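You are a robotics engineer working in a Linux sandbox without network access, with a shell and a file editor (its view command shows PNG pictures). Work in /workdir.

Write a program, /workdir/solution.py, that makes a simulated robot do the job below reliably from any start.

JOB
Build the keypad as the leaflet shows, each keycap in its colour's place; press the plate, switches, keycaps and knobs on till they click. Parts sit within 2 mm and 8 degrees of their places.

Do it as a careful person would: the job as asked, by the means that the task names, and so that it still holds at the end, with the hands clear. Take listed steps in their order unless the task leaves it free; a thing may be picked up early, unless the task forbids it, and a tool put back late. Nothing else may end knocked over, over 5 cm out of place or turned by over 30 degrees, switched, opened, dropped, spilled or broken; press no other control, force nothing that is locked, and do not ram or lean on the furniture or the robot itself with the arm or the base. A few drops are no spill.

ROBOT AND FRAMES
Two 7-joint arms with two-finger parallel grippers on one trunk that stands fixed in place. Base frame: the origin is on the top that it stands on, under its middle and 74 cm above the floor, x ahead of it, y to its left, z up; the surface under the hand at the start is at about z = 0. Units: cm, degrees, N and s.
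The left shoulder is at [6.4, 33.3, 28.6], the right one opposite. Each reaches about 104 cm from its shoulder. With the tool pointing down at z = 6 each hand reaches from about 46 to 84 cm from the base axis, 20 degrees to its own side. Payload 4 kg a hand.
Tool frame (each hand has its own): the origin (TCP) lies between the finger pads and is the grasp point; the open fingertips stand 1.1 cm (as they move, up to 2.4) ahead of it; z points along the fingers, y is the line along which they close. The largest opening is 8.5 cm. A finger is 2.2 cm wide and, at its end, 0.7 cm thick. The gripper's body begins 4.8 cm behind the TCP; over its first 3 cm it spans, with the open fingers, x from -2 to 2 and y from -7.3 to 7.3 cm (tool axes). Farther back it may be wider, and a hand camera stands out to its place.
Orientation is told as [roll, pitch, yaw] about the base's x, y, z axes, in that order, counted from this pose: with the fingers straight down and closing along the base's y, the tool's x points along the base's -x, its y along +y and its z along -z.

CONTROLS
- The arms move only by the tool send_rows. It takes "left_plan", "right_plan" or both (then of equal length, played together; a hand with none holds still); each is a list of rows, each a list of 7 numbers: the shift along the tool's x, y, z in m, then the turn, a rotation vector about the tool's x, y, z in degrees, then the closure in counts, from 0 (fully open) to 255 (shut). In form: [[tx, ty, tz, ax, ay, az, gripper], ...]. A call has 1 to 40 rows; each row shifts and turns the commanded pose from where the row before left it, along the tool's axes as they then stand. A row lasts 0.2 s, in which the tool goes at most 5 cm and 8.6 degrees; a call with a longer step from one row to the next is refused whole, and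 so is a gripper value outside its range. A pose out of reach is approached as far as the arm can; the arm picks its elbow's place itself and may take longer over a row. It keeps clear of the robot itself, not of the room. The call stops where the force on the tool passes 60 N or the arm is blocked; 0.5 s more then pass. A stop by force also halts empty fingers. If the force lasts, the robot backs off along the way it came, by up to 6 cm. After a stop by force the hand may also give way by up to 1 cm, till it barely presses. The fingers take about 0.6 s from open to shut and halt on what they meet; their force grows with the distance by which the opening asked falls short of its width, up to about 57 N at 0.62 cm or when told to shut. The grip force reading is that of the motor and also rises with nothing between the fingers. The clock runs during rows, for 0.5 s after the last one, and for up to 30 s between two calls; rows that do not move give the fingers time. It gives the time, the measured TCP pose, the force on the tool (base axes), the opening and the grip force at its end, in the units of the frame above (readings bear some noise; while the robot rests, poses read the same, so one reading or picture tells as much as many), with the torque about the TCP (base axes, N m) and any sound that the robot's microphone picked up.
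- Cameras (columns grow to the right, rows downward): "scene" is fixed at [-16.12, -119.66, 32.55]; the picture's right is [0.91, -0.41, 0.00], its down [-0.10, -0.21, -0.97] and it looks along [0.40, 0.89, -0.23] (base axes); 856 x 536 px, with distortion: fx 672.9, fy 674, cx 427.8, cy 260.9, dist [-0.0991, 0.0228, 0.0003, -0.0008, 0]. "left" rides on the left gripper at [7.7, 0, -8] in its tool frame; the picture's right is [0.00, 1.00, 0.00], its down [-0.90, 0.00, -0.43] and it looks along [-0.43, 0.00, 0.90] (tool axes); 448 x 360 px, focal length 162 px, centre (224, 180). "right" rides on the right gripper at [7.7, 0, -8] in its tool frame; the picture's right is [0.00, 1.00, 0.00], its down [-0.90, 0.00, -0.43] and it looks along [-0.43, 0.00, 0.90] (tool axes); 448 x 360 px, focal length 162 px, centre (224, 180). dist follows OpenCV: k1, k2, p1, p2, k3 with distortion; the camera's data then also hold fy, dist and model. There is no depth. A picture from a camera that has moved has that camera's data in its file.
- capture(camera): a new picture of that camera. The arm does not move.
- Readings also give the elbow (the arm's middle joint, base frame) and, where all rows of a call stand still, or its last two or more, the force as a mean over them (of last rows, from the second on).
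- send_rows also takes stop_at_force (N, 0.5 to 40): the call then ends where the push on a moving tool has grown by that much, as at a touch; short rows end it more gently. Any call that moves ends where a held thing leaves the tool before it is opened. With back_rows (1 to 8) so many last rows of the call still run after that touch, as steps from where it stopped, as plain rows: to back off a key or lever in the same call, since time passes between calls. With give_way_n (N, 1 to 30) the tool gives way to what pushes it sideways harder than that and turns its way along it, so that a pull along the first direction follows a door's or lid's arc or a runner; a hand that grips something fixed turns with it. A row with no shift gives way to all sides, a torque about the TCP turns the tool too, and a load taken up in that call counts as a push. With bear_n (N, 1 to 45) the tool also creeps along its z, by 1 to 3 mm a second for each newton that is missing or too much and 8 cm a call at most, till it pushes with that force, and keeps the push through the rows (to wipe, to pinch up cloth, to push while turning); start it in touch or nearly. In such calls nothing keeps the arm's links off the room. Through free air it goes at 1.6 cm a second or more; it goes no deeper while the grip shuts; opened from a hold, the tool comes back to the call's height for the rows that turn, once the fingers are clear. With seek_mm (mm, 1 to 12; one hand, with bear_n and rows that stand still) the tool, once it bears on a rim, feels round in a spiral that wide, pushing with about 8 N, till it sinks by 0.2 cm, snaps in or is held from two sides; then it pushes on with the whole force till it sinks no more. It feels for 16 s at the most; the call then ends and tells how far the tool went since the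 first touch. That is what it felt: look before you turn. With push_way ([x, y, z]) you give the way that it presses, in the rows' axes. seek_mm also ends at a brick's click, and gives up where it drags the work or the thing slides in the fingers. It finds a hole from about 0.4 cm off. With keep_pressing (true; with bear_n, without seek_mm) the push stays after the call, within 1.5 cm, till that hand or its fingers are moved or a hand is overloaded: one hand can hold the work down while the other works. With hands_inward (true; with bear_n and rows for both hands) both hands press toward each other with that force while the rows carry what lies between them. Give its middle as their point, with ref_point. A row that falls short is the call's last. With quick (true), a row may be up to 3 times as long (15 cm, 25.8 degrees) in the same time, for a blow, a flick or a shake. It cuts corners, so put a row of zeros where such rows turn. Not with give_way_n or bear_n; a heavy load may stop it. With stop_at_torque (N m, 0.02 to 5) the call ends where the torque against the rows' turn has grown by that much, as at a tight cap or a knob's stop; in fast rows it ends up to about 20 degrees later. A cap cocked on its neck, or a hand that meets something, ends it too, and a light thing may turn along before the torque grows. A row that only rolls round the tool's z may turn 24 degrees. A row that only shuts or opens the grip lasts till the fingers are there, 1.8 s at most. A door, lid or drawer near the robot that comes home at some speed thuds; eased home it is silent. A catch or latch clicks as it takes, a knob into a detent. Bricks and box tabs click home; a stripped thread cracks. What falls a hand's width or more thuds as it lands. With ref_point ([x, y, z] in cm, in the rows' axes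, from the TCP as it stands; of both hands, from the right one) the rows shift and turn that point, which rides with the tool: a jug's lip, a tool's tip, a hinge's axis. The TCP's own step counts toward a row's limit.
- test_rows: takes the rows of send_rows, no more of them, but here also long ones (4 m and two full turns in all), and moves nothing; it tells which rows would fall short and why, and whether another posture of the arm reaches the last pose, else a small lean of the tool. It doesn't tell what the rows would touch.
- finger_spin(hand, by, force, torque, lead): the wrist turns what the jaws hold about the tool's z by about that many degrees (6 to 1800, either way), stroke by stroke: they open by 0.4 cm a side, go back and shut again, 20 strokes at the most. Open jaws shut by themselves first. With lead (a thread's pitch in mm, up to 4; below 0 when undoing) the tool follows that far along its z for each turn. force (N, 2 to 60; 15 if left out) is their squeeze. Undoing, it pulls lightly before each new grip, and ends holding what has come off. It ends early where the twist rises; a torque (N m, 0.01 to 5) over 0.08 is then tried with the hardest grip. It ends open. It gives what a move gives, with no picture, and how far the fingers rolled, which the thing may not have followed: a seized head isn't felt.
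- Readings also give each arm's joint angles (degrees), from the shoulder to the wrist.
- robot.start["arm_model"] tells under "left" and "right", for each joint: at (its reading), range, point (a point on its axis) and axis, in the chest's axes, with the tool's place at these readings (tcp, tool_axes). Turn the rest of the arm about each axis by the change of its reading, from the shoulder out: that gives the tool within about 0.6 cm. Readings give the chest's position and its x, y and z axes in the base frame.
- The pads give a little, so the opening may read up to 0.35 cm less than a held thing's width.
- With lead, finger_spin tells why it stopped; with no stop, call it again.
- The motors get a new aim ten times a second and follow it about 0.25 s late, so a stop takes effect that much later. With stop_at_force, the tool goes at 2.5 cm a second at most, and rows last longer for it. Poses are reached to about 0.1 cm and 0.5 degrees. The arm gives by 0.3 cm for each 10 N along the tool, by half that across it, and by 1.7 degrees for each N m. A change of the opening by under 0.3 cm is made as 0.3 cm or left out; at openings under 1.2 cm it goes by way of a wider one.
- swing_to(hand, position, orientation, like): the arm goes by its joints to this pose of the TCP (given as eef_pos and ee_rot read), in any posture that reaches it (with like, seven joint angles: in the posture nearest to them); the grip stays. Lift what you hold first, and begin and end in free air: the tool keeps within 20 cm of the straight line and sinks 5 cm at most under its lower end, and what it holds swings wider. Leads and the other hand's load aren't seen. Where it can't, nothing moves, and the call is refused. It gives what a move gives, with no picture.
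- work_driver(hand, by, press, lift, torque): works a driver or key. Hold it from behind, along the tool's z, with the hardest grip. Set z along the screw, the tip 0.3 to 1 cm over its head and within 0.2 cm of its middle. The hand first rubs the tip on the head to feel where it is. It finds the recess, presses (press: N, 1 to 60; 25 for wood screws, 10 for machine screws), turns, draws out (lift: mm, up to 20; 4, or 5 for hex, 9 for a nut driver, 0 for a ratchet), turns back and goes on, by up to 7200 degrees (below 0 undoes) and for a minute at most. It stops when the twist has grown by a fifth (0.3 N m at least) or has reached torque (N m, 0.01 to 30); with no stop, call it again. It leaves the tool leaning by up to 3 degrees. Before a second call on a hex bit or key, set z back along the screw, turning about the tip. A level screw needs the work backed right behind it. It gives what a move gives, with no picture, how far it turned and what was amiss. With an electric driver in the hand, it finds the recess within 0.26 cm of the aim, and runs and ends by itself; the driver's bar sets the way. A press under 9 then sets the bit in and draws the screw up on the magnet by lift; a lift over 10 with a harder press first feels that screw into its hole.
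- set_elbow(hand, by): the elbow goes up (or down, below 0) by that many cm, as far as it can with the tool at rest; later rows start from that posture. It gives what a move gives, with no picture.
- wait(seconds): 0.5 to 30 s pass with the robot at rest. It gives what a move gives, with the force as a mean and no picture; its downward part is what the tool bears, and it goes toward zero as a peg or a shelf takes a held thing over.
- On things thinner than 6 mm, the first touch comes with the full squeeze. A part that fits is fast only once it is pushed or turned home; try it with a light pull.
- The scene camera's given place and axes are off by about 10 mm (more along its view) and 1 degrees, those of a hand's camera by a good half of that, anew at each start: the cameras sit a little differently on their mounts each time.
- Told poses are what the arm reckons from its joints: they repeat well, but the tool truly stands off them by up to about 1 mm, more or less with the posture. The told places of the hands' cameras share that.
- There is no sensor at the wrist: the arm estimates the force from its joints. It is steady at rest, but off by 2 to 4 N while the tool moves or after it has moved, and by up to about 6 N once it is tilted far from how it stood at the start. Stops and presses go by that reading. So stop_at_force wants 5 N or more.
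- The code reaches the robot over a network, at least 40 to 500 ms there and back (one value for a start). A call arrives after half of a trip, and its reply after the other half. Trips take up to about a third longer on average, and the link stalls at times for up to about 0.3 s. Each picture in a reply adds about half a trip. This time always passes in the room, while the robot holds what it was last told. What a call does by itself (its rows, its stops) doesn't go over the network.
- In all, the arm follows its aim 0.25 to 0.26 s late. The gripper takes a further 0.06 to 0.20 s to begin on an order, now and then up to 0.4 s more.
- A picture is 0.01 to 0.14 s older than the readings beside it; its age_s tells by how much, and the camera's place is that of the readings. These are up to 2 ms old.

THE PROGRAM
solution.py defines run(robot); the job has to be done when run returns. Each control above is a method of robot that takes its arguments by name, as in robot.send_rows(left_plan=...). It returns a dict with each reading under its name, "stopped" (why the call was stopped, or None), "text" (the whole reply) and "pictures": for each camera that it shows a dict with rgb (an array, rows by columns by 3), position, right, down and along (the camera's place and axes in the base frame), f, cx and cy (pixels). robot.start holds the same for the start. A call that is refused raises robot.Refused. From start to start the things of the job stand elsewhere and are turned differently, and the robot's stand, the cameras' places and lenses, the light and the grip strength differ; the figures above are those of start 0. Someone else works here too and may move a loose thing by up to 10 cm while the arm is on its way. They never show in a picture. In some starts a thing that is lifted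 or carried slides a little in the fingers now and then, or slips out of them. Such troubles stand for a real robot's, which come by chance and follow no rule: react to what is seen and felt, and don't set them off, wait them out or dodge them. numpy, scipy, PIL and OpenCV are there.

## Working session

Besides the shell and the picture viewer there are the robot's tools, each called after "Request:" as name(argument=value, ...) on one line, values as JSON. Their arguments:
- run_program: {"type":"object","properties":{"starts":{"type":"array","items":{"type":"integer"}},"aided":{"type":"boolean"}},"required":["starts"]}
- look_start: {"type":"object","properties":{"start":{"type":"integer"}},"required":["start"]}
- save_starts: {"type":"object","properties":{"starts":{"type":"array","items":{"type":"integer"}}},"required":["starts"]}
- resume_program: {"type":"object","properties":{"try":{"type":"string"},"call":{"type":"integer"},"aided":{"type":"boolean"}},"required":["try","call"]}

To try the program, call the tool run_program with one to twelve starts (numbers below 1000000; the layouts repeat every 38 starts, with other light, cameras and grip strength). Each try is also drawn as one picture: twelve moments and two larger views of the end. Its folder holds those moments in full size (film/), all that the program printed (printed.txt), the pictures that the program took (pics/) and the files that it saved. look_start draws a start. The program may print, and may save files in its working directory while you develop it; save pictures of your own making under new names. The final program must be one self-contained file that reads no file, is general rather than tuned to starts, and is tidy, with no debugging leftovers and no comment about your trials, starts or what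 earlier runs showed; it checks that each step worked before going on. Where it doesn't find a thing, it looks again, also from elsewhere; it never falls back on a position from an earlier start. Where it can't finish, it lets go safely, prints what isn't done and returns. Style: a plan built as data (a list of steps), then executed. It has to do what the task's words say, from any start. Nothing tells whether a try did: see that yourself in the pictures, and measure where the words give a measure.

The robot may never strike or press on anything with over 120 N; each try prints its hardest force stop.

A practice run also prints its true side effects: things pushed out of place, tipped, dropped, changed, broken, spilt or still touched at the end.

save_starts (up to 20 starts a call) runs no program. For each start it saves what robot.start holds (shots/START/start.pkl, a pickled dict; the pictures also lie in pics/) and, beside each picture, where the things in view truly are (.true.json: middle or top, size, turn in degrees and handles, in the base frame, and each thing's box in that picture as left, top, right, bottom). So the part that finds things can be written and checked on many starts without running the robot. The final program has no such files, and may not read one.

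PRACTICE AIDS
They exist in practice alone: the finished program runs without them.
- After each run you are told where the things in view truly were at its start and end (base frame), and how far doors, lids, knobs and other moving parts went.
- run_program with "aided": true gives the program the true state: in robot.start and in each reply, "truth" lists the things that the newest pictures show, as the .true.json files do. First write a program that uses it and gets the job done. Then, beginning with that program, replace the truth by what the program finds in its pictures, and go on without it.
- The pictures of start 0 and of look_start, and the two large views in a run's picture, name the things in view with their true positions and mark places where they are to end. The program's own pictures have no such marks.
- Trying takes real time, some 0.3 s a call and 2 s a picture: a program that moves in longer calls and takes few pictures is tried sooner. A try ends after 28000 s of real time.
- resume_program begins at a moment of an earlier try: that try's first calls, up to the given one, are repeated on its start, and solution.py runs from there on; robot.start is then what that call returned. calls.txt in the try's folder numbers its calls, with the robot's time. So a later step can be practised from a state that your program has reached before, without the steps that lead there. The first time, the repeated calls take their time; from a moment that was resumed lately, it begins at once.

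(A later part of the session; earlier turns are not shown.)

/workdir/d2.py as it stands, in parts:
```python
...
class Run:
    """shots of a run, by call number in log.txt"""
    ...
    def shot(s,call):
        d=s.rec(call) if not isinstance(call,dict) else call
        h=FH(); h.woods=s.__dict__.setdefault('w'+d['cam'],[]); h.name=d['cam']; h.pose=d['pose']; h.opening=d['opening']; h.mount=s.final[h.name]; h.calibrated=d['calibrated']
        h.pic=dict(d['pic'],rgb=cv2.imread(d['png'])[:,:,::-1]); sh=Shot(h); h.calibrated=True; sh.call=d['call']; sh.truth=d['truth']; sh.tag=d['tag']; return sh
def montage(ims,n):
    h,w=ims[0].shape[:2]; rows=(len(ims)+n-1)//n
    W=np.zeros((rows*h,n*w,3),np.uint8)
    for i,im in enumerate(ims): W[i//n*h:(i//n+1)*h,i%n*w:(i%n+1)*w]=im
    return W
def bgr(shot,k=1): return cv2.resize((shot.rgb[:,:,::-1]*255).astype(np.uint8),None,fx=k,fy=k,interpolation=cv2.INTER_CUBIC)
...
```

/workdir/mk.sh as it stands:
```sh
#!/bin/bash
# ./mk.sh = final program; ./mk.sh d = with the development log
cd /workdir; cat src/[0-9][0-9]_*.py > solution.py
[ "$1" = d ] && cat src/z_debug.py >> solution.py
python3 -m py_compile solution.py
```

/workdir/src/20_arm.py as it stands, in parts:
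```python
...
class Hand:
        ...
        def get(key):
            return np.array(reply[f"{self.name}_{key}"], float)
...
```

Request:
run_program(starts=[38,48,39,47,41,71], aided=true)

```text
start 38: the program ran to its end; ended at 463 s after 215 calls; force stops 0; side effects: none; picture: runs/036_start38/film.png
truly, at the start (base frame, cm): keypad circuit board middle [31.3, -30.4, 3.5], turned -90.0 degrees; switch plate middle [31.3, -55.6, 2.5], turned -90.0 degrees; key switch middle [22.6, -8.4, 0.9], turned 20.0 degrees; key switch middle [18.9, -29.4, 1.9], turned -61.0 degrees; key switch middle [33.1, -15.6, 1.9], turned 161.0 degrees; key switch middle [26.3, -18.1, 1.9], turned -70.0 degrees; square keycap middle [16.5, -49.7, 1.6], turned -68.0 degrees; square keycap middle [14.2, -68.0, 0.9], turned 16.0 degrees; square keycap middle [27.2, -66.4, 1.6], turned -36.0 degrees; square keycap middle [28.3, -41.0, 1.6], turned 159.0 degrees; square keycap middle [16.6, -45.6, 1.6], turned 161.0 degrees; square keycap middle [16.7, -73.8, 1.6], turned 13.0 degrees; encoder knob middle [32.2, -9.3, 0.9], turned 77.0 degrees; encoder knob middle [23.9, -76.8, 1.0], turned -179.0 degrees; badge tin middle [27.0, -3.0, 0.9], turned -100.0 degrees; dice pack middle [19.0, -3.0, 0.9], turned -86.0 degrees
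truly, at the end (base frame, cm): keypad circuit board middle [21.6, -43.1, 3.5], turned -90.0 degrees; switch plate middle [21.6, -43.1, 2.6], turned -90.0 degrees; key switch middle [22.6, -8.4, 0.9], turned 20.0 degrees; key switch middle [18.9, -29.4, 1.9], turned -61.0 degrees; key switch middle [33.1, -15.6, 1.9], turned 161.0 degrees; key switch middle [26.3, -18.1, 1.9], turned -70.0 degrees; square keycap middle [16.5, -49.7, 1.6], turned -68.0 degrees; square keycap middle [14.2, -68.0, 0.9], turned 16.0 degrees; square keycap middle [22.0, -61.7, 1.6], turned -19.0 degrees; square keycap middle [28.3, -41.0, 1.6], turned 159.0 degrees; square keycap middle [16.6, -45.6, 1.6], turned 161.0 degrees; square keycap middle [16.7, -73.8, 1.6], turned 13.0 degrees; encoder knob middle [32.2, -9.3, 0.9], turned 77.0 degrees; encoder knob middle [23.9, -76.8, 1.0], turned -179.0 degrees; address label middle [19.8, -85.5, 7.5], turned -90.0 degrees; label feeder middle [24.6, -85.5, 3.8], turned -90.0 degrees
plate: dropped on purpose
plate: dropped on purpose
plate: dropped on purpose
the keypad is built
calls 215 shots 47 sim 463 cpu 67 real 541

start 48: the program ran to its end; ended at 700 s after 287 calls; force stops 0; side effects: none; picture: runs/036_start48/film.png
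truly, at the start (base frame, cm): keypad circuit board middle [31.3, -30.4, 3.5], turned -90.0 degrees; switch plate middle [31.3, -55.6, 2.5], turned -90.0 degrees; key switch middle [26.1, -30.4, 1.9], turned -1.0 degrees; key switch middle [22.7, -9.0, 0.7], turned -165.0 degrees; key switch middle [27.8, -22.2, 1.8], turned 10.0 degrees; key switch middle [15.9, -9.8, 0.9], turned -81.0 degrees; key switch middle [22.3, -25.3, 1.9], turned -19.0 degrees; key switch middle [27.0, -15.8, 1.9], turned -16.0 degrees; square keycap middle [17.4, -70.0, 1.6], turned 104.0 degrees; square keycap middle [23.4, -73.5, 1.6], turned -12.0 degrees; square keycap middle [14.3, -50.3, 0.9], turned 75.0 degrees; square keycap middle [28.1, -38.6, 1.6], turned 133.0 degrees; square keycap middle [30.7, -43.2, 1.6], turned 173.0 degrees; square keycap middle [16.9, -62.9, 1.6], turned 73.0 degrees; encoder knob middle [29.2, -72.7, 1.9], turned -15.0 degrees; address label middle [19.8, -85.5, 7.5], turned -90.0 degrees
truly, at the end (base frame, cm): keypad circuit board middle [21.6, -43.0, 3.5], turned -90.0 degrees; switch plate middle [21.6, -43.0, 2.6], turned -90.0 degrees; key switch middle [26.1, -30.4, 1.9], turned -1.0 degrees; key switch middle [27.8, -22.2, 1.8], turned 10.0 degrees; key switch middle [22.3, -25.3, 1.9], turned -19.0 degrees; key switch middle [27.0, -15.8, 1.9], turned -16.0 degrees; square keycap middle [17.3, -70.0, 1.6], turned 104.0 degrees; square keycap middle [23.3, -73.5, 1.6], turned -12.0 degrees; square keycap middle [14.3, -50.3, 0.9], turned 75.0 degrees; square keycap middle [28.1, -38.6, 1.6], turned 133.0 degrees; square keycap middle [30.7, -43.2, 1.6], turned 173.0 degrees; square keycap middle [16.9, -62.9, 1.6], turned 73.0 degrees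; encoder knob middle [14.2, -21.0, 1.0], turned 90.0 degrees; encoder knob middle [29.1, -72.7, 1.9], turned -15.0 degrees; address label middle [19.8, -85.5, 7.5], turned -90.0 degrees; lead plug middle [16.4, 13.6, 0.7], turned -90.0 degrees
circuit board: the circuit board doesn't sit right
plate: dropped on purpose
plate: no hand gets at the plate
plate: the fingers meet something by the plate
plate: dropped on purpose
plate: dropped on purpose
the keypad is built
calls 287 shots 72 sim 700 cpu 104 real 793

start 39: the program ran to its end; ended at 495 s after 234 calls; force stops 0; side effects: none; picture: runs/036_start39/film.png
truly, at the start (base frame, cm): keypad circuit board middle [31.3, -30.4, 3.5], turned -90.0 degrees; switch plate middle [31.3, -55.6, 2.5], turned -90.0 degrees; key switch middle [26.6, -40.0, 1.9], turned 83.0 degrees; key switch middle [14.3, -35.8, 0.7], turned -132.0 degrees; key switch middle [12.0, -48.8, 0.8], turned -80.0 degrees; key switch middle [29.7, -8.9, 0.7], turned 177.0 degrees; key switch middle [16.6, -33.9, 1.9], turned 6.0 degrees; key switch middle [16.4, -9.7, 0.9], turned -60.0 degrees; square keycap middle [27.8, -48.6, 1.6], turned -93.0 degrees; square keycap middle [23.1, -76.9, 0.6], turned -92.0 degrees; square keycap middle [28.7, -70.0, 1.6], turned 139.0 degrees; square keycap middle [35.1, -78.3, 0.6], turned -117.0 degrees; square keycap middle [13.5, -57.0, 0.6], turned -119.0 degrees; square keycap middle [29.7, -76.8, 0.6], turned -80.0 degrees; encoder knob middle [33.1, -9.9, 1.0], turned -1.0 degrees; encoder knob middle [21.0, -73.5, 1.9], turned -176.0 degrees
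truly, at the end (base frame, cm): keypad circuit board middle [21.6, -43.0, 3.5], turned -90.0 degrees; switch plate middle [21.7, -43.0, 2.6], turned -90.0 degrees; key switch middle [26.4, -41.1, 1.8], turned 86.0 degrees; key switch middle [14.3, -35.8, 0.7], turned -132.0 degrees; key switch middle [12.0, -48.8, 0.8], turned -80.0 degrees; key switch middle [29.7, -8.9, 0.7], turned 177.0 degrees; key switch middle [16.6, -33.9, 1.9], turned 6.0 degrees; square keycap middle [27.8, -48.6, 1.6], turned -93.0 degrees; square keycap middle [23.1, -76.9, 0.6], turned -92.0 degrees; square keycap middle [28.7, -70.0, 1.6], turned 139.0 degrees; square keycap middle [35.1, -78.3, 0.6], turned -117.0 degrees; square keycap middle [13.5, -57.0, 0.6], turned -119.0 degrees; square keycap middle [29.7, -76.8, 0.6], turned -80.0 degrees; encoder knob middle [33.1, -9.9, 1.0], turned -1.0 degrees; encoder knob middle [21.0, -73.5, 1.9], turned -176.0 degrees; address label middle [19.8, -85.5, 7.5], turned -90.0 degrees
plate: dropped on purpose
plate: dropped on purpose
plate: the fingers miss the plate
plate: dropped on purpose
the keypad is built
calls 234 shots 52 sim 495 cpu 73 real 562

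start 47: the program ran to its end; ended at 677 s after 316 calls; force stops 0; side effects: none; picture: runs/036_start47/film.png
truly, at the start (base frame, cm): keypad circuit board middle [31.3, -30.4, 3.5], turned -90.0 degrees; switch plate middle [31.3, -55.6, 2.5], turned -90.0 degrees; key switch middle [31.6, -15.8, 1.9], turned 93.0 degrees; key switch middle [17.2, -27.1, 1.9], turned 19.0 degrees; key switch middle [29.1, -13.0, 1.9], turned 95.0 degrees; key switch middle [14.6, -21.2, 0.8], turned -99.0 degrees; key switch middle [26.9, -23.7, 1.9], turned -166.0 degrees; key switch middle [17.6, -56.2, 1.9], turned -56.0 degrees; square keycap middle [28.8, -34.8, 1.6], turned 156.0 degrees; square keycap middle [27.2, -69.6, 1.6], turned -106.0 degrees; square keycap middle [16.4, -72.9, 1.6], turned 55.0 degrees; square keycap middle [27.9, -76.8, 0.6], turned -95.0 degrees; square keycap middle [31.9, -40.8, 1.6], turned -139.0 degrees; square keycap middle [30.7, -69.8, 1.6], turned 108.0 degrees; encoder knob middle [21.2, -29.7, 1.9], turned 4.0 degrees; encoder knob middle [16.4, -46.3, 1.9], turned -128.0 degrees
truly, at the end (base frame, cm): keypad circuit board middle [26.6, -46.4, 2.9], turned -97.0 degrees; switch plate middle [24.9, -46.3, 2.6], turned -87.0 degrees; key switch middle [31.6, -15.8, 1.9], turned 93.0 degrees; key switch middle [17.2, -27.1, 1.9], turned 19.0 degrees; key switch middle [29.1, -13.0, 1.9], turned 95.0 degrees; key switch middle [14.6, -21.2, 0.8], turned -99.0 degrees; key switch middle [26.9, -23.7, 1.9], turned -166.0 degrees; key switch middle [17.6, -56.2, 1.9], turned -56.0 degrees; square keycap middle [28.8, -34.6, 1.6], turned 156.0 degrees; square keycap middle [27.2, -69.6, 1.6], turned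 -106.0 degrees; square keycap middle [16.4, -72.9, 1.6], turned 55.0 degrees; square keycap middle [27.9, -76.8, 0.6], turned -95.0 degrees; square keycap middle [31.9, -40.8, 1.6], turned -139.0 degrees; square keycap middle [30.7, -69.8, 1.6], turned 108.0 degrees; encoder knob middle [21.2, -29.7, 1.9], turned 4.0 degrees; encoder knob middle [16.4, -46.3, 1.9], turned -128.0 degrees
plate: dropped on purpose
plate: dropped on purpose
plate: dropped on purpose
plate: it slips out of the fingers
plate: the keypad isn't where it should be
plate: the keypad isn't where it should be
plate: the plate doesn't click
plate: the plate doesn't click
plate: the keypad isn't where it should be
plate: the keypad isn't where it should be
plate: the keypad isn't where it should be
plate: the keypad isn't where it should be
plate: the keypad isn't where it should be
plate: the keypad isn't where it should be
plate: the keypad isn't where it should be
plate: the keypad isn't where it should be
the plate can't be fitted
not done: plate
calls 315 shots 78 sim 676 cpu 94 real 808

start 41: the program ran to its end; ended at 500 s after 234 calls; force stops 0; side effects: none; picture: runs/036_start41/film.png
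truly, at the start (base frame, cm): keypad circuit board middle [31.3, -30.4, 3.5], turned -90.0 degrees; switch plate middle [31.3, -55.6, 2.5], turned -90.0 degrees; key switch middle [16.6, -26.5, 1.9], turned -96.0 degrees; key switch middle [16.7, -8.1, 0.9], turned 81.0 degrees; key switch middle [37.6, -10.8, 0.7], turned -140.0 degrees; key switch middle [23.0, -9.6, 0.9], turned 158.0 degrees; key switch middle [26.2, -29.0, 1.9], turned -18.0 degrees; key switch middle [17.3, -44.6, 1.9], turned 4.0 degrees; square keycap middle [13.2, -56.0, 0.6], turned -67.0 degrees; square keycap middle [17.0, -48.3, 1.6], turned 111.0 degrees; square keycap middle [23.6, -76.9, 0.6], turned 165.0 degrees; square keycap middle [17.2, -76.0, 1.0], turned 68.0 degrees; square keycap middle [27.3, -45.0, 1.6], turned 171.0 degrees; square keycap middle [28.6, -40.5, 1.6], turned -85.0 degrees; encoder knob middle [20.8, -24.2, 1.9], turned 59.0 degrees; encoder knob middle [20.6, -63.5, 1.9], turned 153.0 degrees
truly, at the end (base frame, cm): keypad circuit board middle [21.7, -43.0, 3.5], turned -90.0 degrees; switch plate middle [21.7, -43.0, 2.6], turned -90.0 degrees; key switch middle [16.6, -26.5, 1.9], turned -96.0 degrees; key switch middle [16.7, -8.1, 0.9], turned 81.0 degrees; key switch middle [23.0, -9.6, 0.9], turned 158.0 degrees; key switch middle [26.2, -29.0, 1.9], turned -18.0 degrees; key switch middle [17.3, -44.6, 1.9], turned 4.0 degrees; square keycap middle [13.2, -56.0, 0.6], turned -67.0 degrees; square keycap middle [17.0, -48.3, 1.6], turned 111.0 degrees; square keycap middle [23.6, -76.9, 0.6], turned 165.0 degrees; square keycap middle [17.2, -76.0, 1.0], turned 69.0 degrees; square keycap middle [27.3, -45.0, 1.6], turned 171.0 degrees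; square keycap middle [28.6, -40.5, 1.6], turned -85.0 degrees; encoder knob middle [20.8, -24.2, 1.9], turned 59.0 degrees; encoder knob middle [20.6, -63.5, 1.9], turned 153.0 degrees; address label middle [19.8, -85.5, 7.5], turned -90.0 degrees
plate: dropped on purpose
plate: dropped on purpose
plate: dropped on purpose
the keypad is built
calls 234 shots 56 sim 499 cpu 75 real 557

start 71: the program ran to its end; ended at 887 s after 429 calls; force stops 0; side effects: none; picture: runs/036_start71/film.png
truly, at the start (base frame, cm): keypad circuit board middle [31.3, -25.4, 3.5], turned -90.0 degrees; switch plate middle [31.3, -50.6, 2.5], turned -90.0 degrees; key switch middle [36.1, -7.6, 0.8], turned -105.0 degrees; key switch middle [30.4, -9.5, 1.9], turned -130.0 degrees; key switch middle [14.9, -3.0, 0.9], turned 135.0 degrees; key switch middle [23.1, -7.9, 1.9], turned -157.0 degrees; key switch middle [27.6, -2.8, 0.9], turned -28.0 degrees; key switch middle [22.1, -4.1, 0.9], turned -163.0 degrees; square keycap middle [15.2, -72.5, 0.6], turned -20.0 degrees; square keycap middle [23.8, -60.9, 1.6], turned 156.0 degrees; square keycap middle [24.6, -71.5, 0.9], turned -166.0 degrees; square keycap middle [28.0, -32.7, 1.6], turned -43.0 degrees; square keycap middle [27.0, -72.2, 0.6], turned 174.0 degrees; square keycap middle [24.4, -65.3, 1.6], turned -91.0 degrees; encoder knob middle [18.1, -24.3, 1.9], turned 116.0 degrees; encoder knob middle [31.5, -71.3, 1.0], turned 179.0 degrees
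truly, at the end (base frame, cm): keypad circuit board middle [21.7, -38.0, 3.5], turned -90.0 degrees; switch plate middle [24.7, -37.9, 2.2], turned -90.0 degrees; key switch middle [30.4, -9.5, 1.9], turned -130.0 degrees; key switch middle [23.1, -7.9, 1.9], turned -157.0 degrees; key switch middle [27.6, -2.8, 0.9], turned -28.0 degrees; key switch middle [22.1, -4.1, 0.9], turned -163.0 degrees; square keycap middle [15.2, -72.5, 0.6], turned -20.0 degrees; square keycap middle [23.8, -60.9, 1.6], turned 156.0 degrees; square keycap middle [24.6, -71.5, 0.9], turned -166.0 degrees; square keycap middle [28.1, -32.7, 1.6], turned -43.0 degrees; square keycap middle [27.0, -72.2, 0.6], turned 174.0 degrees; square keycap middle [24.4, -65.3, 1.6], turned -91.0 degrees; encoder knob middle [18.1, -24.3, 1.9], turned 116.0 degrees; encoder knob middle [31.5, -71.3, 1.0], turned 179.0 degrees; address label middle [19.8, -80.5, 7.5], turned -90.0 degrees; label feeder middle [24.6, -80.5, 3.8], turned -90.0 degrees
plate: dropped on purpose
plate: no hand gets at the plate
plate: no hand gets at the plate
plate: no hand gets at the plate
plate: no hand gets at the plate
plate: no hand gets at the plate
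plate: no hand gets at the plate
plate: no hand gets at the plate
plate: no hand gets at the plate
plate: no hand gets at the plate
plate: no hand gets at the plate
plate: no hand gets at the plate
plate: no hand gets at the plate
plate: no hand gets at the plate
plate: dropped on purpose
the plate can't be fitted
not done: plate
calls 429 shots 179 sim 887 cpu 296 real 986
```

```bash
cd /workdir; grep -n "FAULT" runs/036_start47/log.txt; awk '/FAULT/{n++} n>=3' runs/036_start47/log.txt | head -60 | cut -c1-200; echo; awk '/FAULT/{n++} n>=1' runs/036_start71/log.txt | grep -E "inspect =|take|dislodge" | head -24 | cut -c1-200
```

```text
28: 103  260.0      FAULT drop at [0.59 0.   0.  ]
39: 123  294.6      FAULT drop at [3.99 0.   0.  ]
49: 140  317.9      FAULT drop at [ 8.31 -8.07  0.  ]
 140  317.9      FAULT drop at [ 8.31 -8.07  0.  ]
 141  318.9      TROUBLE in insert dropped on purpose 
 141  318.9   recover 
 142  319.7    let_go let go
 144  322.0    inspect inspect plate [ 28.42 -46.4    2.33]
 149  327.1    inspect = True left [ 28.79 -46.32   2.  ] t18 y0 TRUE err [ 0.01 -0.02  0.05] t18 y-90.0 
 149  327.1    dislodge 
 149  327.1    dislodge = False [ 28.79 -46.32   2.  ] 
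 149  327.1    take right* open 1.3 [ 27.97 -50.54   4.75] y-180 l-3 s0 -> [ 31.36 -59.88   5.28] y180 l15 s0 release 0 rest 0
 149  327.1       detour = 3 
 157  358.1     measure = [ 28.77 -46.34   1.99] t18 y0 TRUE err [-0.01 -0.04  0.04] t18 y-90.0 | moved [-0.03 -0.01 -0.01 -0.07  0.06 -0.04] | match 0.99 
 159  361.4     feel = False off [ 0.01 -0.02  0.01] F [ 0.  -1.8  1.2] w 1.27 
 160  363.2     ! send_rows stopped in row 1 (right hand): the held thing left the tool; the commanded pose is now the measured one
 160  363.2     TROUBLE in take it slips out of the fingers 
 160  363.2   recover 
 160  363.2    let_go let go
 162  365.5    inspect inspect plate [ 28.77 -46.34   1.99]
 167  370.8    inspect = True right [ 28.54 -46.77   2.05] t16 y3 TRUE err [-0.03  0.02  0.  ] t16 y-86.0 
 167  370.8    take right open 5.2 [ 27.91 -47.11   4.33] y99 l21 s16 -> [ 21.7  -43.28   4.73] y90 l20 s0 SEAT
 170  379.6     measure = [ 28.52 -46.76   2.08] t16 y3 TRUE err [-0.05  0.02  0.03] t16 y-86.0 | moved [-0.02  0.01  0.03  0.   -0.09  0.05] | match 0.99 
 172  384.8     feel = False off [ 0.03 -0.02  0.04] F [-2.3  0.8  3.1] w 5.28 
 174  387.8    take = opening 4.60 
 174  387.8      aim_at_seat beside
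 174  387.8        route = carry top 16 max 16 
 175  389.4         ! REFUSED swing_to it found no way there; nothing moved
 179  408.8       measure = [ 27.75 -42.94   5.13] t5 y-3 TRUE err [0.03 0.07 0.09] t3 y-93.0 | moved [ 0.04  0.05 -0.25 -2.91 -3.71 -3.2 ] | match 1.00 
 179  408.8        TROUBLE in sight_keypad the keypad isn't where it should be 
 179  408.8   recover 
 181  411.2    lay_down [ 28.54 -46.77   2.05]
 181  411.2      route = carry top 27 max 27 
 185  434.4      ! send_rows stopped in row 9 (right hand): the force on the tool changed by as much as was asked; the commanded pose now l
 185  434.4     feel = True off [-0.23 -0.06  1.15] F [-1.9 -1.1 -0.3] w 4.60 
 185  434.4     let_go let go
 187  436.8    find_keypad 
 192  457.9      TROUBLE in sight_keypad the keypad isn't where it should be 
 194  459.4      TROUBLE in sight_keypad the keypad isn't where it should be 
 194  459.4   recover 
 194  459.4    find_keypad 
 198  464.3     sight_keypad = [ 24.83 -46.22   0.87] y-0.11 match 0.53 
 198  464.3    inspect inspect plate [ 31.65 -49.93   2.05]
 208  479.1    inspect = True right [ 28.22 -46.72   2.85] t10 y6 TRUE err [0.03 0.04 0.11] t9 y-84.0 (9s)
 208  479.1    take right open 5.6 [ 28.35 -47.46   5.08] y-84 l-19 s1 -> [ 24.83 -46.6    4.68] y-90 l-10 s-0 SEAT
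 212  495.8     measure = [ 28.21 -46.73   2.85] t9 y6 TRUE err [0.02 0.03 0.1 ] t9 y-84.0 | moved [-0.01 -0.01 -0.01 -0.05 -0.07 -0.03] | match 0.97 
 214  499.8     feel = False off [-0.02 -0.01  0.  ] F [-0.3 -3.3  0.8] w 5.59 
 216  503.2    take = opening 4.60 
 216  503.2      aim_at_seat beside
 218  504.5       measure = [ 30.77 -46.21   5.35] t0 y0 TRUE err [-0.03 -0.02  0.01] t0 y-90.0 | moved [-0.02 -0.03  0.    0.11 -0.14 -0.03] | match 0.97 
 218  504.5       sight_keypad = [ 24.76 -46.22   0.85] y0.18 match 0.55 
 224  512.8      reach = off [ 0.01  0.04 -0.02 -0.17  0.17 -0.01] 
 225  515.4      feel = False off [0.03 0.01 0.07] F [-1.4 -0.1  1.3] w 4.60 
 225  515.4     let_go let go
 228  517.9     measure = [ 24.78 -46.21   2.56] t2 y0 TRUE err [-0.03 -0.    0.02] t3 y-90.0 | moved [ 0.02  0.01  0.15 -1.48 -1.83  0.19] | match 0.91 
 228  517.9    press_with_fingertips 
 233  525.3      ! send_rows stopped in row 9 (right hand): the force on the tool changed by as much as was asked; the commanded pose now l
 233  525.3     feel = True off [ 0.05 -0.01  0.3 ] F [-1.  -1.9  1.5] w 0.00 
 234  527.1     bear = 10 {} tip [ 24.84 -45.17   3.13] F [-1.  -1.3  9.8] w 0.00 
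 235  529.0     bear = 16 {} tip [ 24.88 -45.17   3.1 ] F [-0.8 -0.9 15.3] w 0.00 
 236  530.8     bear = 21 {} tip [ 24.94 -45.2    3.06] F [ 1.  -0.8 20.3] w 0.00 
 237  532.6     bear = 26 {} tip [ 24.98 -45.25   3.02] F [ 1.6  0.  26.7] w 0.00 
 238  534.4     bear = 32 {} tip [ 24.98 -45.25   3.  ] F [ 1.1  0.6 33.2] w 0.00 

 127  291.4    inspect = True right [ 22.34 -35.54  -0.52] t38 y0 TRUE err [ 0.2   2.37 -4.62] t52 y-90.0 (12s)
 127  291.4    dislodge 
 127  291.4    dislodge = False [ 22.34 -35.54  -0.52] 
 149  326.9    inspect = True right [ 22.41 -35.57  -0.53] t39 y-0 TRUE err [ 0.28  2.33 -4.63] t52 y-90.0 (14s)
 149  326.9    dislodge 
 149  326.9    dislodge = False [ 22.41 -35.57  -0.53] 
 171  362.1    inspect = True right [ 22.32 -37.77  -0.35] t39 y-2 TRUE err [ 0.19  0.14 -4.44] t52 y-90.0 (13s)
 171  362.1    dislodge 
 171  362.1    dislodge = False [ 22.32 -37.77  -0.35] 
 193  400.9    inspect = True right [ 22.35 -35.49  -0.54] t38 y-1 TRUE err [ 0.21  2.42 -4.64] t52 y-90.0 (14s)
 193  400.9    dislodge 
 193  400.9    dislodge = False [ 22.35 -35.49  -0.54] 
 215  445.6    inspect = True right [ 22.17 -36.24  -1.62] t38 y-2 TRUE err [ 0.03  1.67 -5.72] t52 y-90.0 (16s)
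 215  445.6    dislodge 
 215  445.6    dislodge = False [ 22.17 -36.24  -1.62] 
 237  492.0    inspect = True right [ 22.2  -35.75  -0.63] t37 y1 TRUE err [ 0.05  2.15 -4.72] t52 y-90.0 (20s)
 237  492.0    dislodge 
 237  492.0    dislodge = False [ 22.2  -35.75  -0.63] 
 259  534.8    inspect = True right [ 22.29 -35.48  -0.48] t38 y-0 TRUE err [ 0.15  2.42 -4.57] t52 y-90.0 (18s)
 259  534.8    dislodge 
 259  534.8    dislodge = False [ 22.29 -35.48  -0.48] 
 281  580.9    inspect = True right [ 22.17 -36.25  -1.15] t38 y-3 TRUE err [ 0.03  1.66 -5.25] t52 y-90.0 (17s)
 281  580.9    dislodge 
 281  580.9    dislodge = False [ 22.17 -36.25  -1.15] 
```

```bash
cd /workdir; sed -n 158,186p runs/036_start47/calls.txt | cut -c1-220; cat d2.py; ls runs/036_start47/pics | tail -60 | tr '\n' ' '
```

```text
158 359.4 s send_rows
159 361.4 s send_rows
160 363.2 s send_rows
161 364.3 s send_rows
162 365.5 s send_rows
163 367.4 s send_rows
164 369.0 s send_rows
165 369.1 s capture
166 370.8 s send_rows
167 370.9 s capture
168 376.4 s send_rows
169 379.6 s send_rows
170 379.8 s capture
171 380.9 s send_rows
172 384.8 s send_rows
173 386.0 s send_rows
174 387.8 s send_rows
175 389.4 s send_rows
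176 398.5 s swing_to
177 407.4 s swing_to
178 408.8 s send_rows
179 408.9 s capture
180 410.0 s send_rows
181 411.2 s send_rows
182 413.6 s send_rows
183 430.7 s swing_to
184 431.9 s send_rows
185 434.4 s send_rows
186 435.4 s send_rows
import pickle,time,glob,sys
for f in sorted(glob.glob('src/[0-9][0-9]_*.py')): exec(compile(open(f).read(),f,'exec'))
np.set_printoptions(precision=2,suppress=True,linewidth=200)
class FH:
    def picture(s): return s.pic
class Run:
    """shots of a run, by call number in log.txt"""
    def __init__(s,name):
        s.dir=glob.glob('runs/*%s'%name)[-1]; s.S=pickle.load(open(s.dir+'/shots.pkl','rb'))
        P=sorted([p for p in glob.glob(s.dir+'/pics/*.png') if not p.split('/')[-1].startswith('000')],key=lambda p:int(p.split('/')[-1].split('_')[0]))
        assert 0<=len(P)-len(s.S)<=1,(len(P),len(s.S))
        for d,p in zip(s.S,P): d['png']=p
        s.final={n:[d['mount'] for d in s.S if d['cam']==n][-1] for n in('left','right')}
    def rec(s,call): return [d for d in s.S if d['call']<=call][-1]
    def shot(s,call):
        d=s.rec(call) if not isinstance(call,dict) else call
        h=FH(); h.woods=s.__dict__.setdefault('w'+d['cam'],[]); h.name=d['cam']; h.pose=d['pose']; h.opening=d['opening']; h.mount=s.final[h.name]; h.calibrated=d['calibrated']
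        h.pic=dict(d['pic'],rgb=cv2.imread(d['png'])[:,:,::-1]); sh=Shot(h); h.calibrated=True; sh.call=d['call']; sh.truth=d['truth']; sh.tag=d['tag']; return sh
def montage(ims,n):
    h,w=ims[0].shape[:2]; rows=(len(ims)+n-1)//n
    W=np.zeros((rows*h,n*w,3),np.uint8)
    for i,im in enumerate(ims): W[i//n*h:(i//n+1)*h,i%n*w:(i%n+1)*w]=im
    return W
def bgr(shot,k=1): return cv2.resize((shot.rgb[:,:,::-1]*255).astype(np.uint8),None,fx=k,fy=k,interpolation=cv2.INTER_CUBIC)
def overlay(kind,shot,T,size=56,k=3,lines=True):
    p=Patch(shot,T[:3,3],size); im=cv2.resize((p.rgb[:,:,::-1]*(.4+.6*p.free[...,None])*255).astype(np.uint8),None,fx=k,fy=k,interpolation=cv2.INTER_CUBIC)
    if not lines: return im
    L=kind.drawn(inverse(p.camera)@T,p.lens,size,k); e=np.zeros(L.shape,bool); e[1:]|=L[1:]!=L[:-1]; e[:,1:]|=L[:,1:]!=L[:,:-1]
    if kind.sides>4:
        B=np.array([0]+[np.flatnonzero(kind.facet==f)[0]//kind.sides+1 for f in range(1,len(kind.paints))])[L]; e[:]=0; e[1:]|=B[1:]!=B[:-1]; e[:,1:]|=B[:,1:]!=B[:,:-1]
    im[e]=(im[e]*.5+np.array([255,255,0])*.5).astype(np.uint8)
    return im
def rimview(shot,name,T,k=3,blind=lambda p:np.zeros(len(p),bool)):
    im=bgr(shot,k); E=rim_edges(shot,T,RIMS[name],2,blind)
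    if E:
        for p,n,o,c in zip(shot.project(E[0]),*E[1:]):
            cv2.circle(im,tuple(np.round((p+.5)*k-.5).astype(int).tolist()),2,(0,255,0) if abs(o)<.7 and c>.2 else (0,0,255) if c>.2 else (255,0,255),-1)
    return im
def deg(d): return d*np.array([1,1,1,57.3,57.3,57.3])
def tilt_of(T): return angle(T[:3,2],Z)
228_right.json 228_right.png 230_right.json 230_right.png 232_right.json 232_right.png 234_right.json 234_right.png 236_right.json 236_right.png 238_right.json 238_right.png 241_right.json 241_right.png 245_right.json 245_right.png 252_right.json 252_right.png 262_right.json 262_right.png 282_right.json 282_right.png 284_right.json 284_right.png 304_right.json 304_right.png 306_right.json 306_right.png 310_right.json 310_right.png 317_right.json 317_right.png 326_right.json 326_right.png 328_right.json 328_right.png 330_right.json 330_right.png 332_right.json 332_right.png 334_right.json 334_right.png 336_right.json 336_right.png 338_right.json 338_right.png 340_right.json 340_right.png 343_right.json 343_right.png 345_right.json 345_right.png 347_right.json 347_right.png 349_right.json 349_right.png 351_right.json 351_right.png 353_right.json 353_right.png 
```

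```bash
cd /workdir; cat > t73.py <<'EOF'
from d2 import *
r=Run('036_start47')
ims=[]
for c in (149,157,165,167,170,179):
    s=r.shot(c); ims.append(bgr(s,1)); print(c,s.call,[(t['name'][:14],t['centre'],t.get('tilt'),t.get('yaw')) for t in s.truth if 'board' in t['name'] or 'plate' in t['name']])
r=Run('036_start71')
for c in (112,115,127):
    s=r.shot(c); ims.append(bgr(s,1)); print(c,s.call,[(t['name'][:14],t['centre'],t.get('tilt'),t.get('yaw')) for t in s.truth if 'board' in t['name'] or 'plate' in t['name']])
cv2.imwrite('tmp/m.png',montage(ims,3))
EOF
./py t73.py; grep -B2 -A6 FAULT runs/036_start71/log.txt | cut -c1-160| head -12
```

```text
149 149 [('keypad circuit', [25.2, -46.2, 3.1], 24, -90.0), ('switch plate', [28.7, -46.3, 2.2], 18, -90.0), ('keypad kit boa', [25.5, -43.0, 1.1], 0, -90.0)]
157 157 [('keypad circuit', [25.2, -46.2, 3.1], 24, -90.0), ('switch plate', [28.7, -46.3, 2.2], 18, -90.0), ('keypad kit boa', [25.5, -43.0, 1.1], 0, -90.0)]
165 165 [('keypad circuit', [25.3, -46.2, 3.0], 23, -90.0), ('switch plate', [28.5, -46.8, 2.3], 16, -86.0)]
167 167 [('keypad circuit', [25.3, -46.2, 3.0], 23, -90.0), ('switch plate', [28.5, -46.8, 2.3], 16, -86.0)]
170 170 [('keypad circuit', [25.3, -46.2, 3.0], 23, -90.0), ('switch plate', [28.5, -46.8, 2.3], 16, -86.0), ('keypad kit boa', [25.5, -43.0, 1.1], 0, -90.0)]
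179 179 [('keypad circuit', [25.2, -46.2, 3.1], 23, -90.0), ('switch plate', [27.7, -43.0, 5.3], 3, -93.0), ('keypad kit boa', [25.5, -43.0, 1.1], 0, -90.0)]
112 111 [('keypad circuit', [21.7, -38.0, 3.5], 0, -90.0), ('switch plate', [22.3, -37.9, 4.3], 52, -90.0)]
115 115 [('keypad circuit', [21.7, -38.0, 3.5], 0, -90.0), ('switch plate', [22.3, -37.9, 4.3], 52, -90.0)]
127 127 [('keypad circuit', [21.7, -38.0, 3.5], 0, -90.0), ('switch plate', [22.3, -37.9, 4.3], 52, -90.0)]
  97  251.9    take = opening 4.61 
  97  251.9       route = carry top 9 max 9 
 100  255.9      FAULT drop at [0.71 0.   0.  ]
 101  256.9      TROUBLE in insert dropped on purpose 
 101  256.9   recover 
 102  257.9    let_go let go
 104  260.0    inspect inspect plate [ 22.44 -37.88   2.24]
 127  291.4    inspect = True right [ 22.34 -35.54  -0.52] t38 y0 TRUE err [ 0.2   2.37 -4.62] t52 y-90.0 (12s)
 127  291.4    dislodge 
--
 421  875.1    take = opening 4.61 
 421  875.1       route = carry top 9 max 9 
```

View /workdir/tmp/m.png

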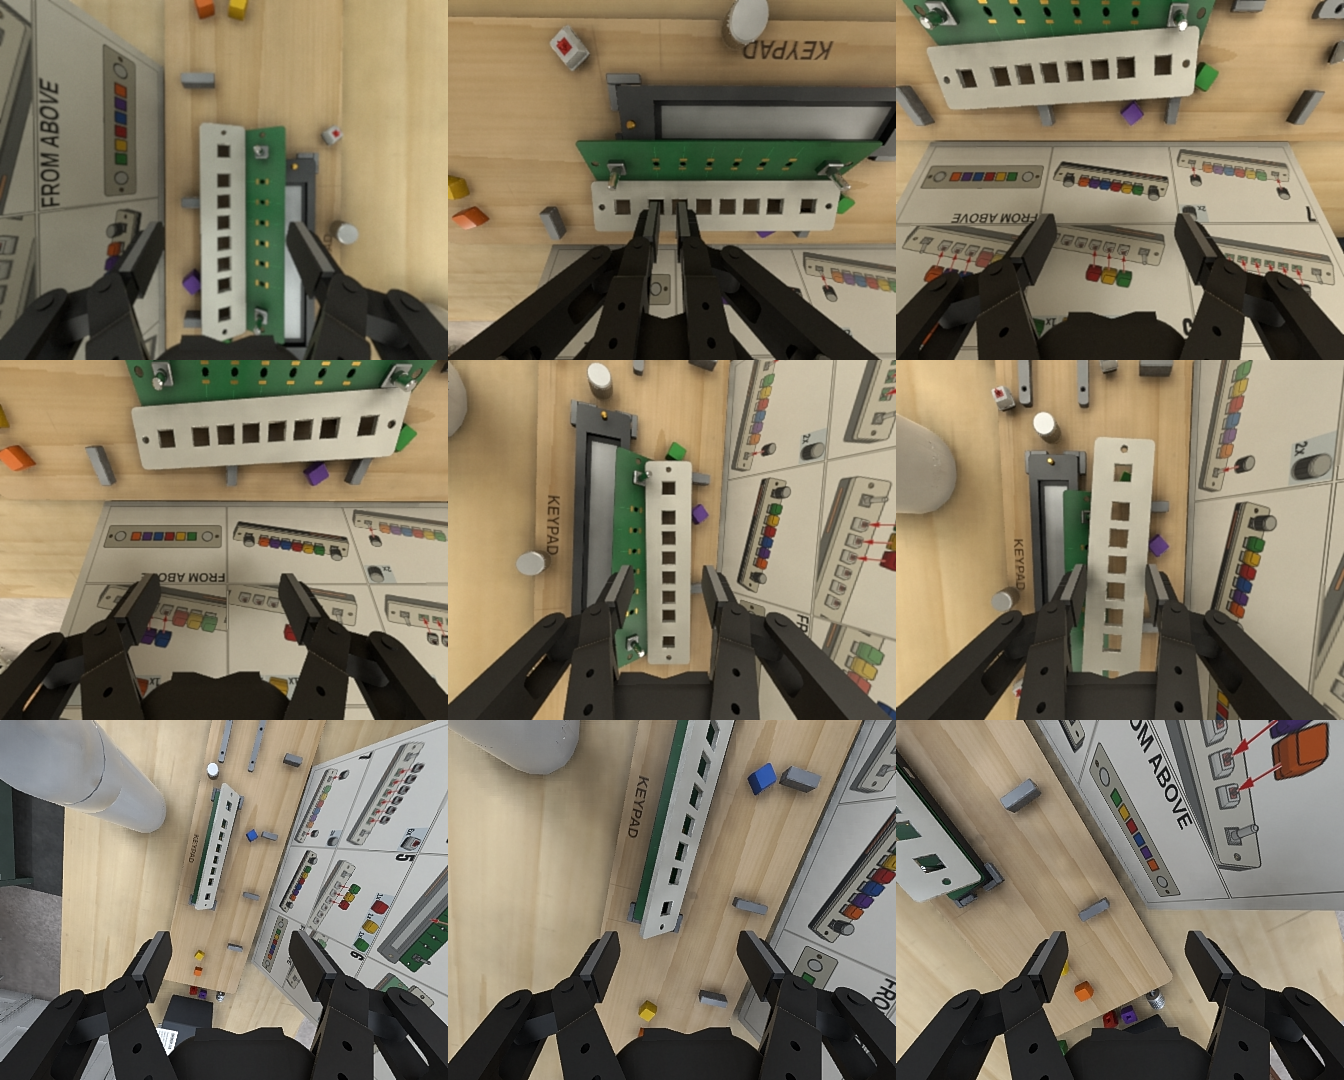

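```bash
cd /workdir; sed -n 26,50p runs/036_start47/log.txt | cut -c1-200; cat > t74.py <<'EOF'
from d2 import *
r=Run('036_start47')
for d in r.S:
    if 95<d['call']<150: print(d['call'],[(t['name'][:14],t['centre'],t.get('tilt'),t.get('yaw')) for t in d['truth'] if 'circuit' in t['name'] or 'plate' in t['name']])
EOF
./py t74.py
```

```text
 100  255.8    take = opening 4.60 
 100  255.8       route = carry top 9 max 9 
 103  260.0      FAULT drop at [0.59 0.   0.  ]
 104  261.5      TROUBLE in insert dropped on purpose 
 104  261.5   recover 
 105  262.3    let_go let go
 107  264.6    inspect inspect plate [ 22.27 -43.01   2.27]
 112  268.8    inspect = True right [ 21.42 -43.04   2.96] t5 y0 TRUE err [-0.01 -0.04  0.02] t7 y-90.0 
 112  268.8    take left open 5.6 [ 21.19 -42.98   5.33] y-91 l15 s-5 -> [ 21.7  -42.98   4.74] y-90 l15 s-0 SEAT
 114  277.8       detour = 3 
 118  287.4     measure = [ 21.45 -43.03   2.98] t6 y-0 TRUE err [ 0.02 -0.03  0.04] t7 y-90.0 | moved [ 0.03  0.01  0.02 -0.22 -0.12 -0.07] | match 0.99 
 120  290.9     feel = False off [ 0.01 -0.02 -0.02] F [-0.6 -0.8  0.8] w 5.64 
 122  293.4    take = opening 4.60 
 123  294.6      FAULT drop at [3.99 0.   0.  ]
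 124  295.8      TROUBLE in insert dropped on purpose 
 124  295.8   recover 
 125  296.6    let_go let go
 127  298.9    inspect inspect plate [ 25.67 -42.99   2.96]
 132  303.7    inspect = True left [ 25.84 -43.01   2.33] t4 y-0 TRUE err [ 0.06 -0.01  0.09] t4 y-90.0 
 132  303.7    take left open 5.6 [ 26.   -42.77   4.75] y-89 l20 s4 -> [ 21.7  -42.81   4.78] y-90 l20 s-0 SEAT
 135  309.5     measure = [ 25.84 -43.02   2.36] t4 y-0 TRUE err [ 0.06 -0.02  0.12] t4 y-90.0 | moved [ 0.   -0.01  0.03 -0.03  0.    0.01] | match 0.99 
 137  313.8     feel = False off [-0.03  0.   -0.06] F [ 1.1 -1.6  1.1] w 5.64 
 139  316.6    take = opening 4.60 
 140  317.9      FAULT drop at [ 8.31 -8.07  0.  ]
 141  318.9      TROUBLE in insert dropped on purpose 
96 [('keypad circuit', [21.7, -43.0, 3.5], 0, -90.0), ('switch plate', [31.3, -55.6, 2.5], 0, -90.0)]
110 [('keypad circuit', [21.7, -43.0, 3.5], 0, -90.0), ('switch plate', [21.4, -43.0, 3.2], 7, -90.0)]
112 [('keypad circuit', [21.7, -43.0, 3.5], 0, -90.0), ('switch plate', [21.4, -43.0, 3.2], 7, -90.0)]
118 [('keypad circuit', [21.7, -43.0, 3.5], 0, -90.0), ('switch plate', [21.4, -43.0, 3.2], 7, -90.0)]
130 [('keypad circuit', [21.7, -43.0, 3.5], 0, -90.0), ('switch plate', [25.8, -43.0, 2.5], 4, -90.0)]
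132 [('keypad circuit', [21.7, -43.0, 3.5], 0, -90.0), ('switch plate', [25.8, -43.0, 2.5], 4, -90.0)]
135 [('keypad circuit', [21.7, -43.0, 3.5], 0, -90.0), ('switch plate', [25.8, -43.0, 2.5], 4, -90.0)]
147 [('keypad circuit', [25.2, -46.2, 3.1], 24, -90.0), ('switch plate', [28.7, -46.3, 2.2], 18, -90.0)]
149 [('keypad circuit', [25.2, -46.2, 3.1], 24, -90.0), ('switch plate', [28.7, -46.3, 2.2], 18, -90.0)]
```

```bash
cd /workdir; ./mk.sh; ./py unused.py; awk 'length>120' solution.py; wc -l solution.py; grep -n -i -E "truth|debug|start [0-9]|trial|pickle|open\(" solution.py; cp solution.py tmp/final_037.py
```

```text
unused local afresh stances
unused local endwise stances
unused local __init__ sums
unused local __init__ sums
unused def __str__
undefined set()
2541 solution.py
```

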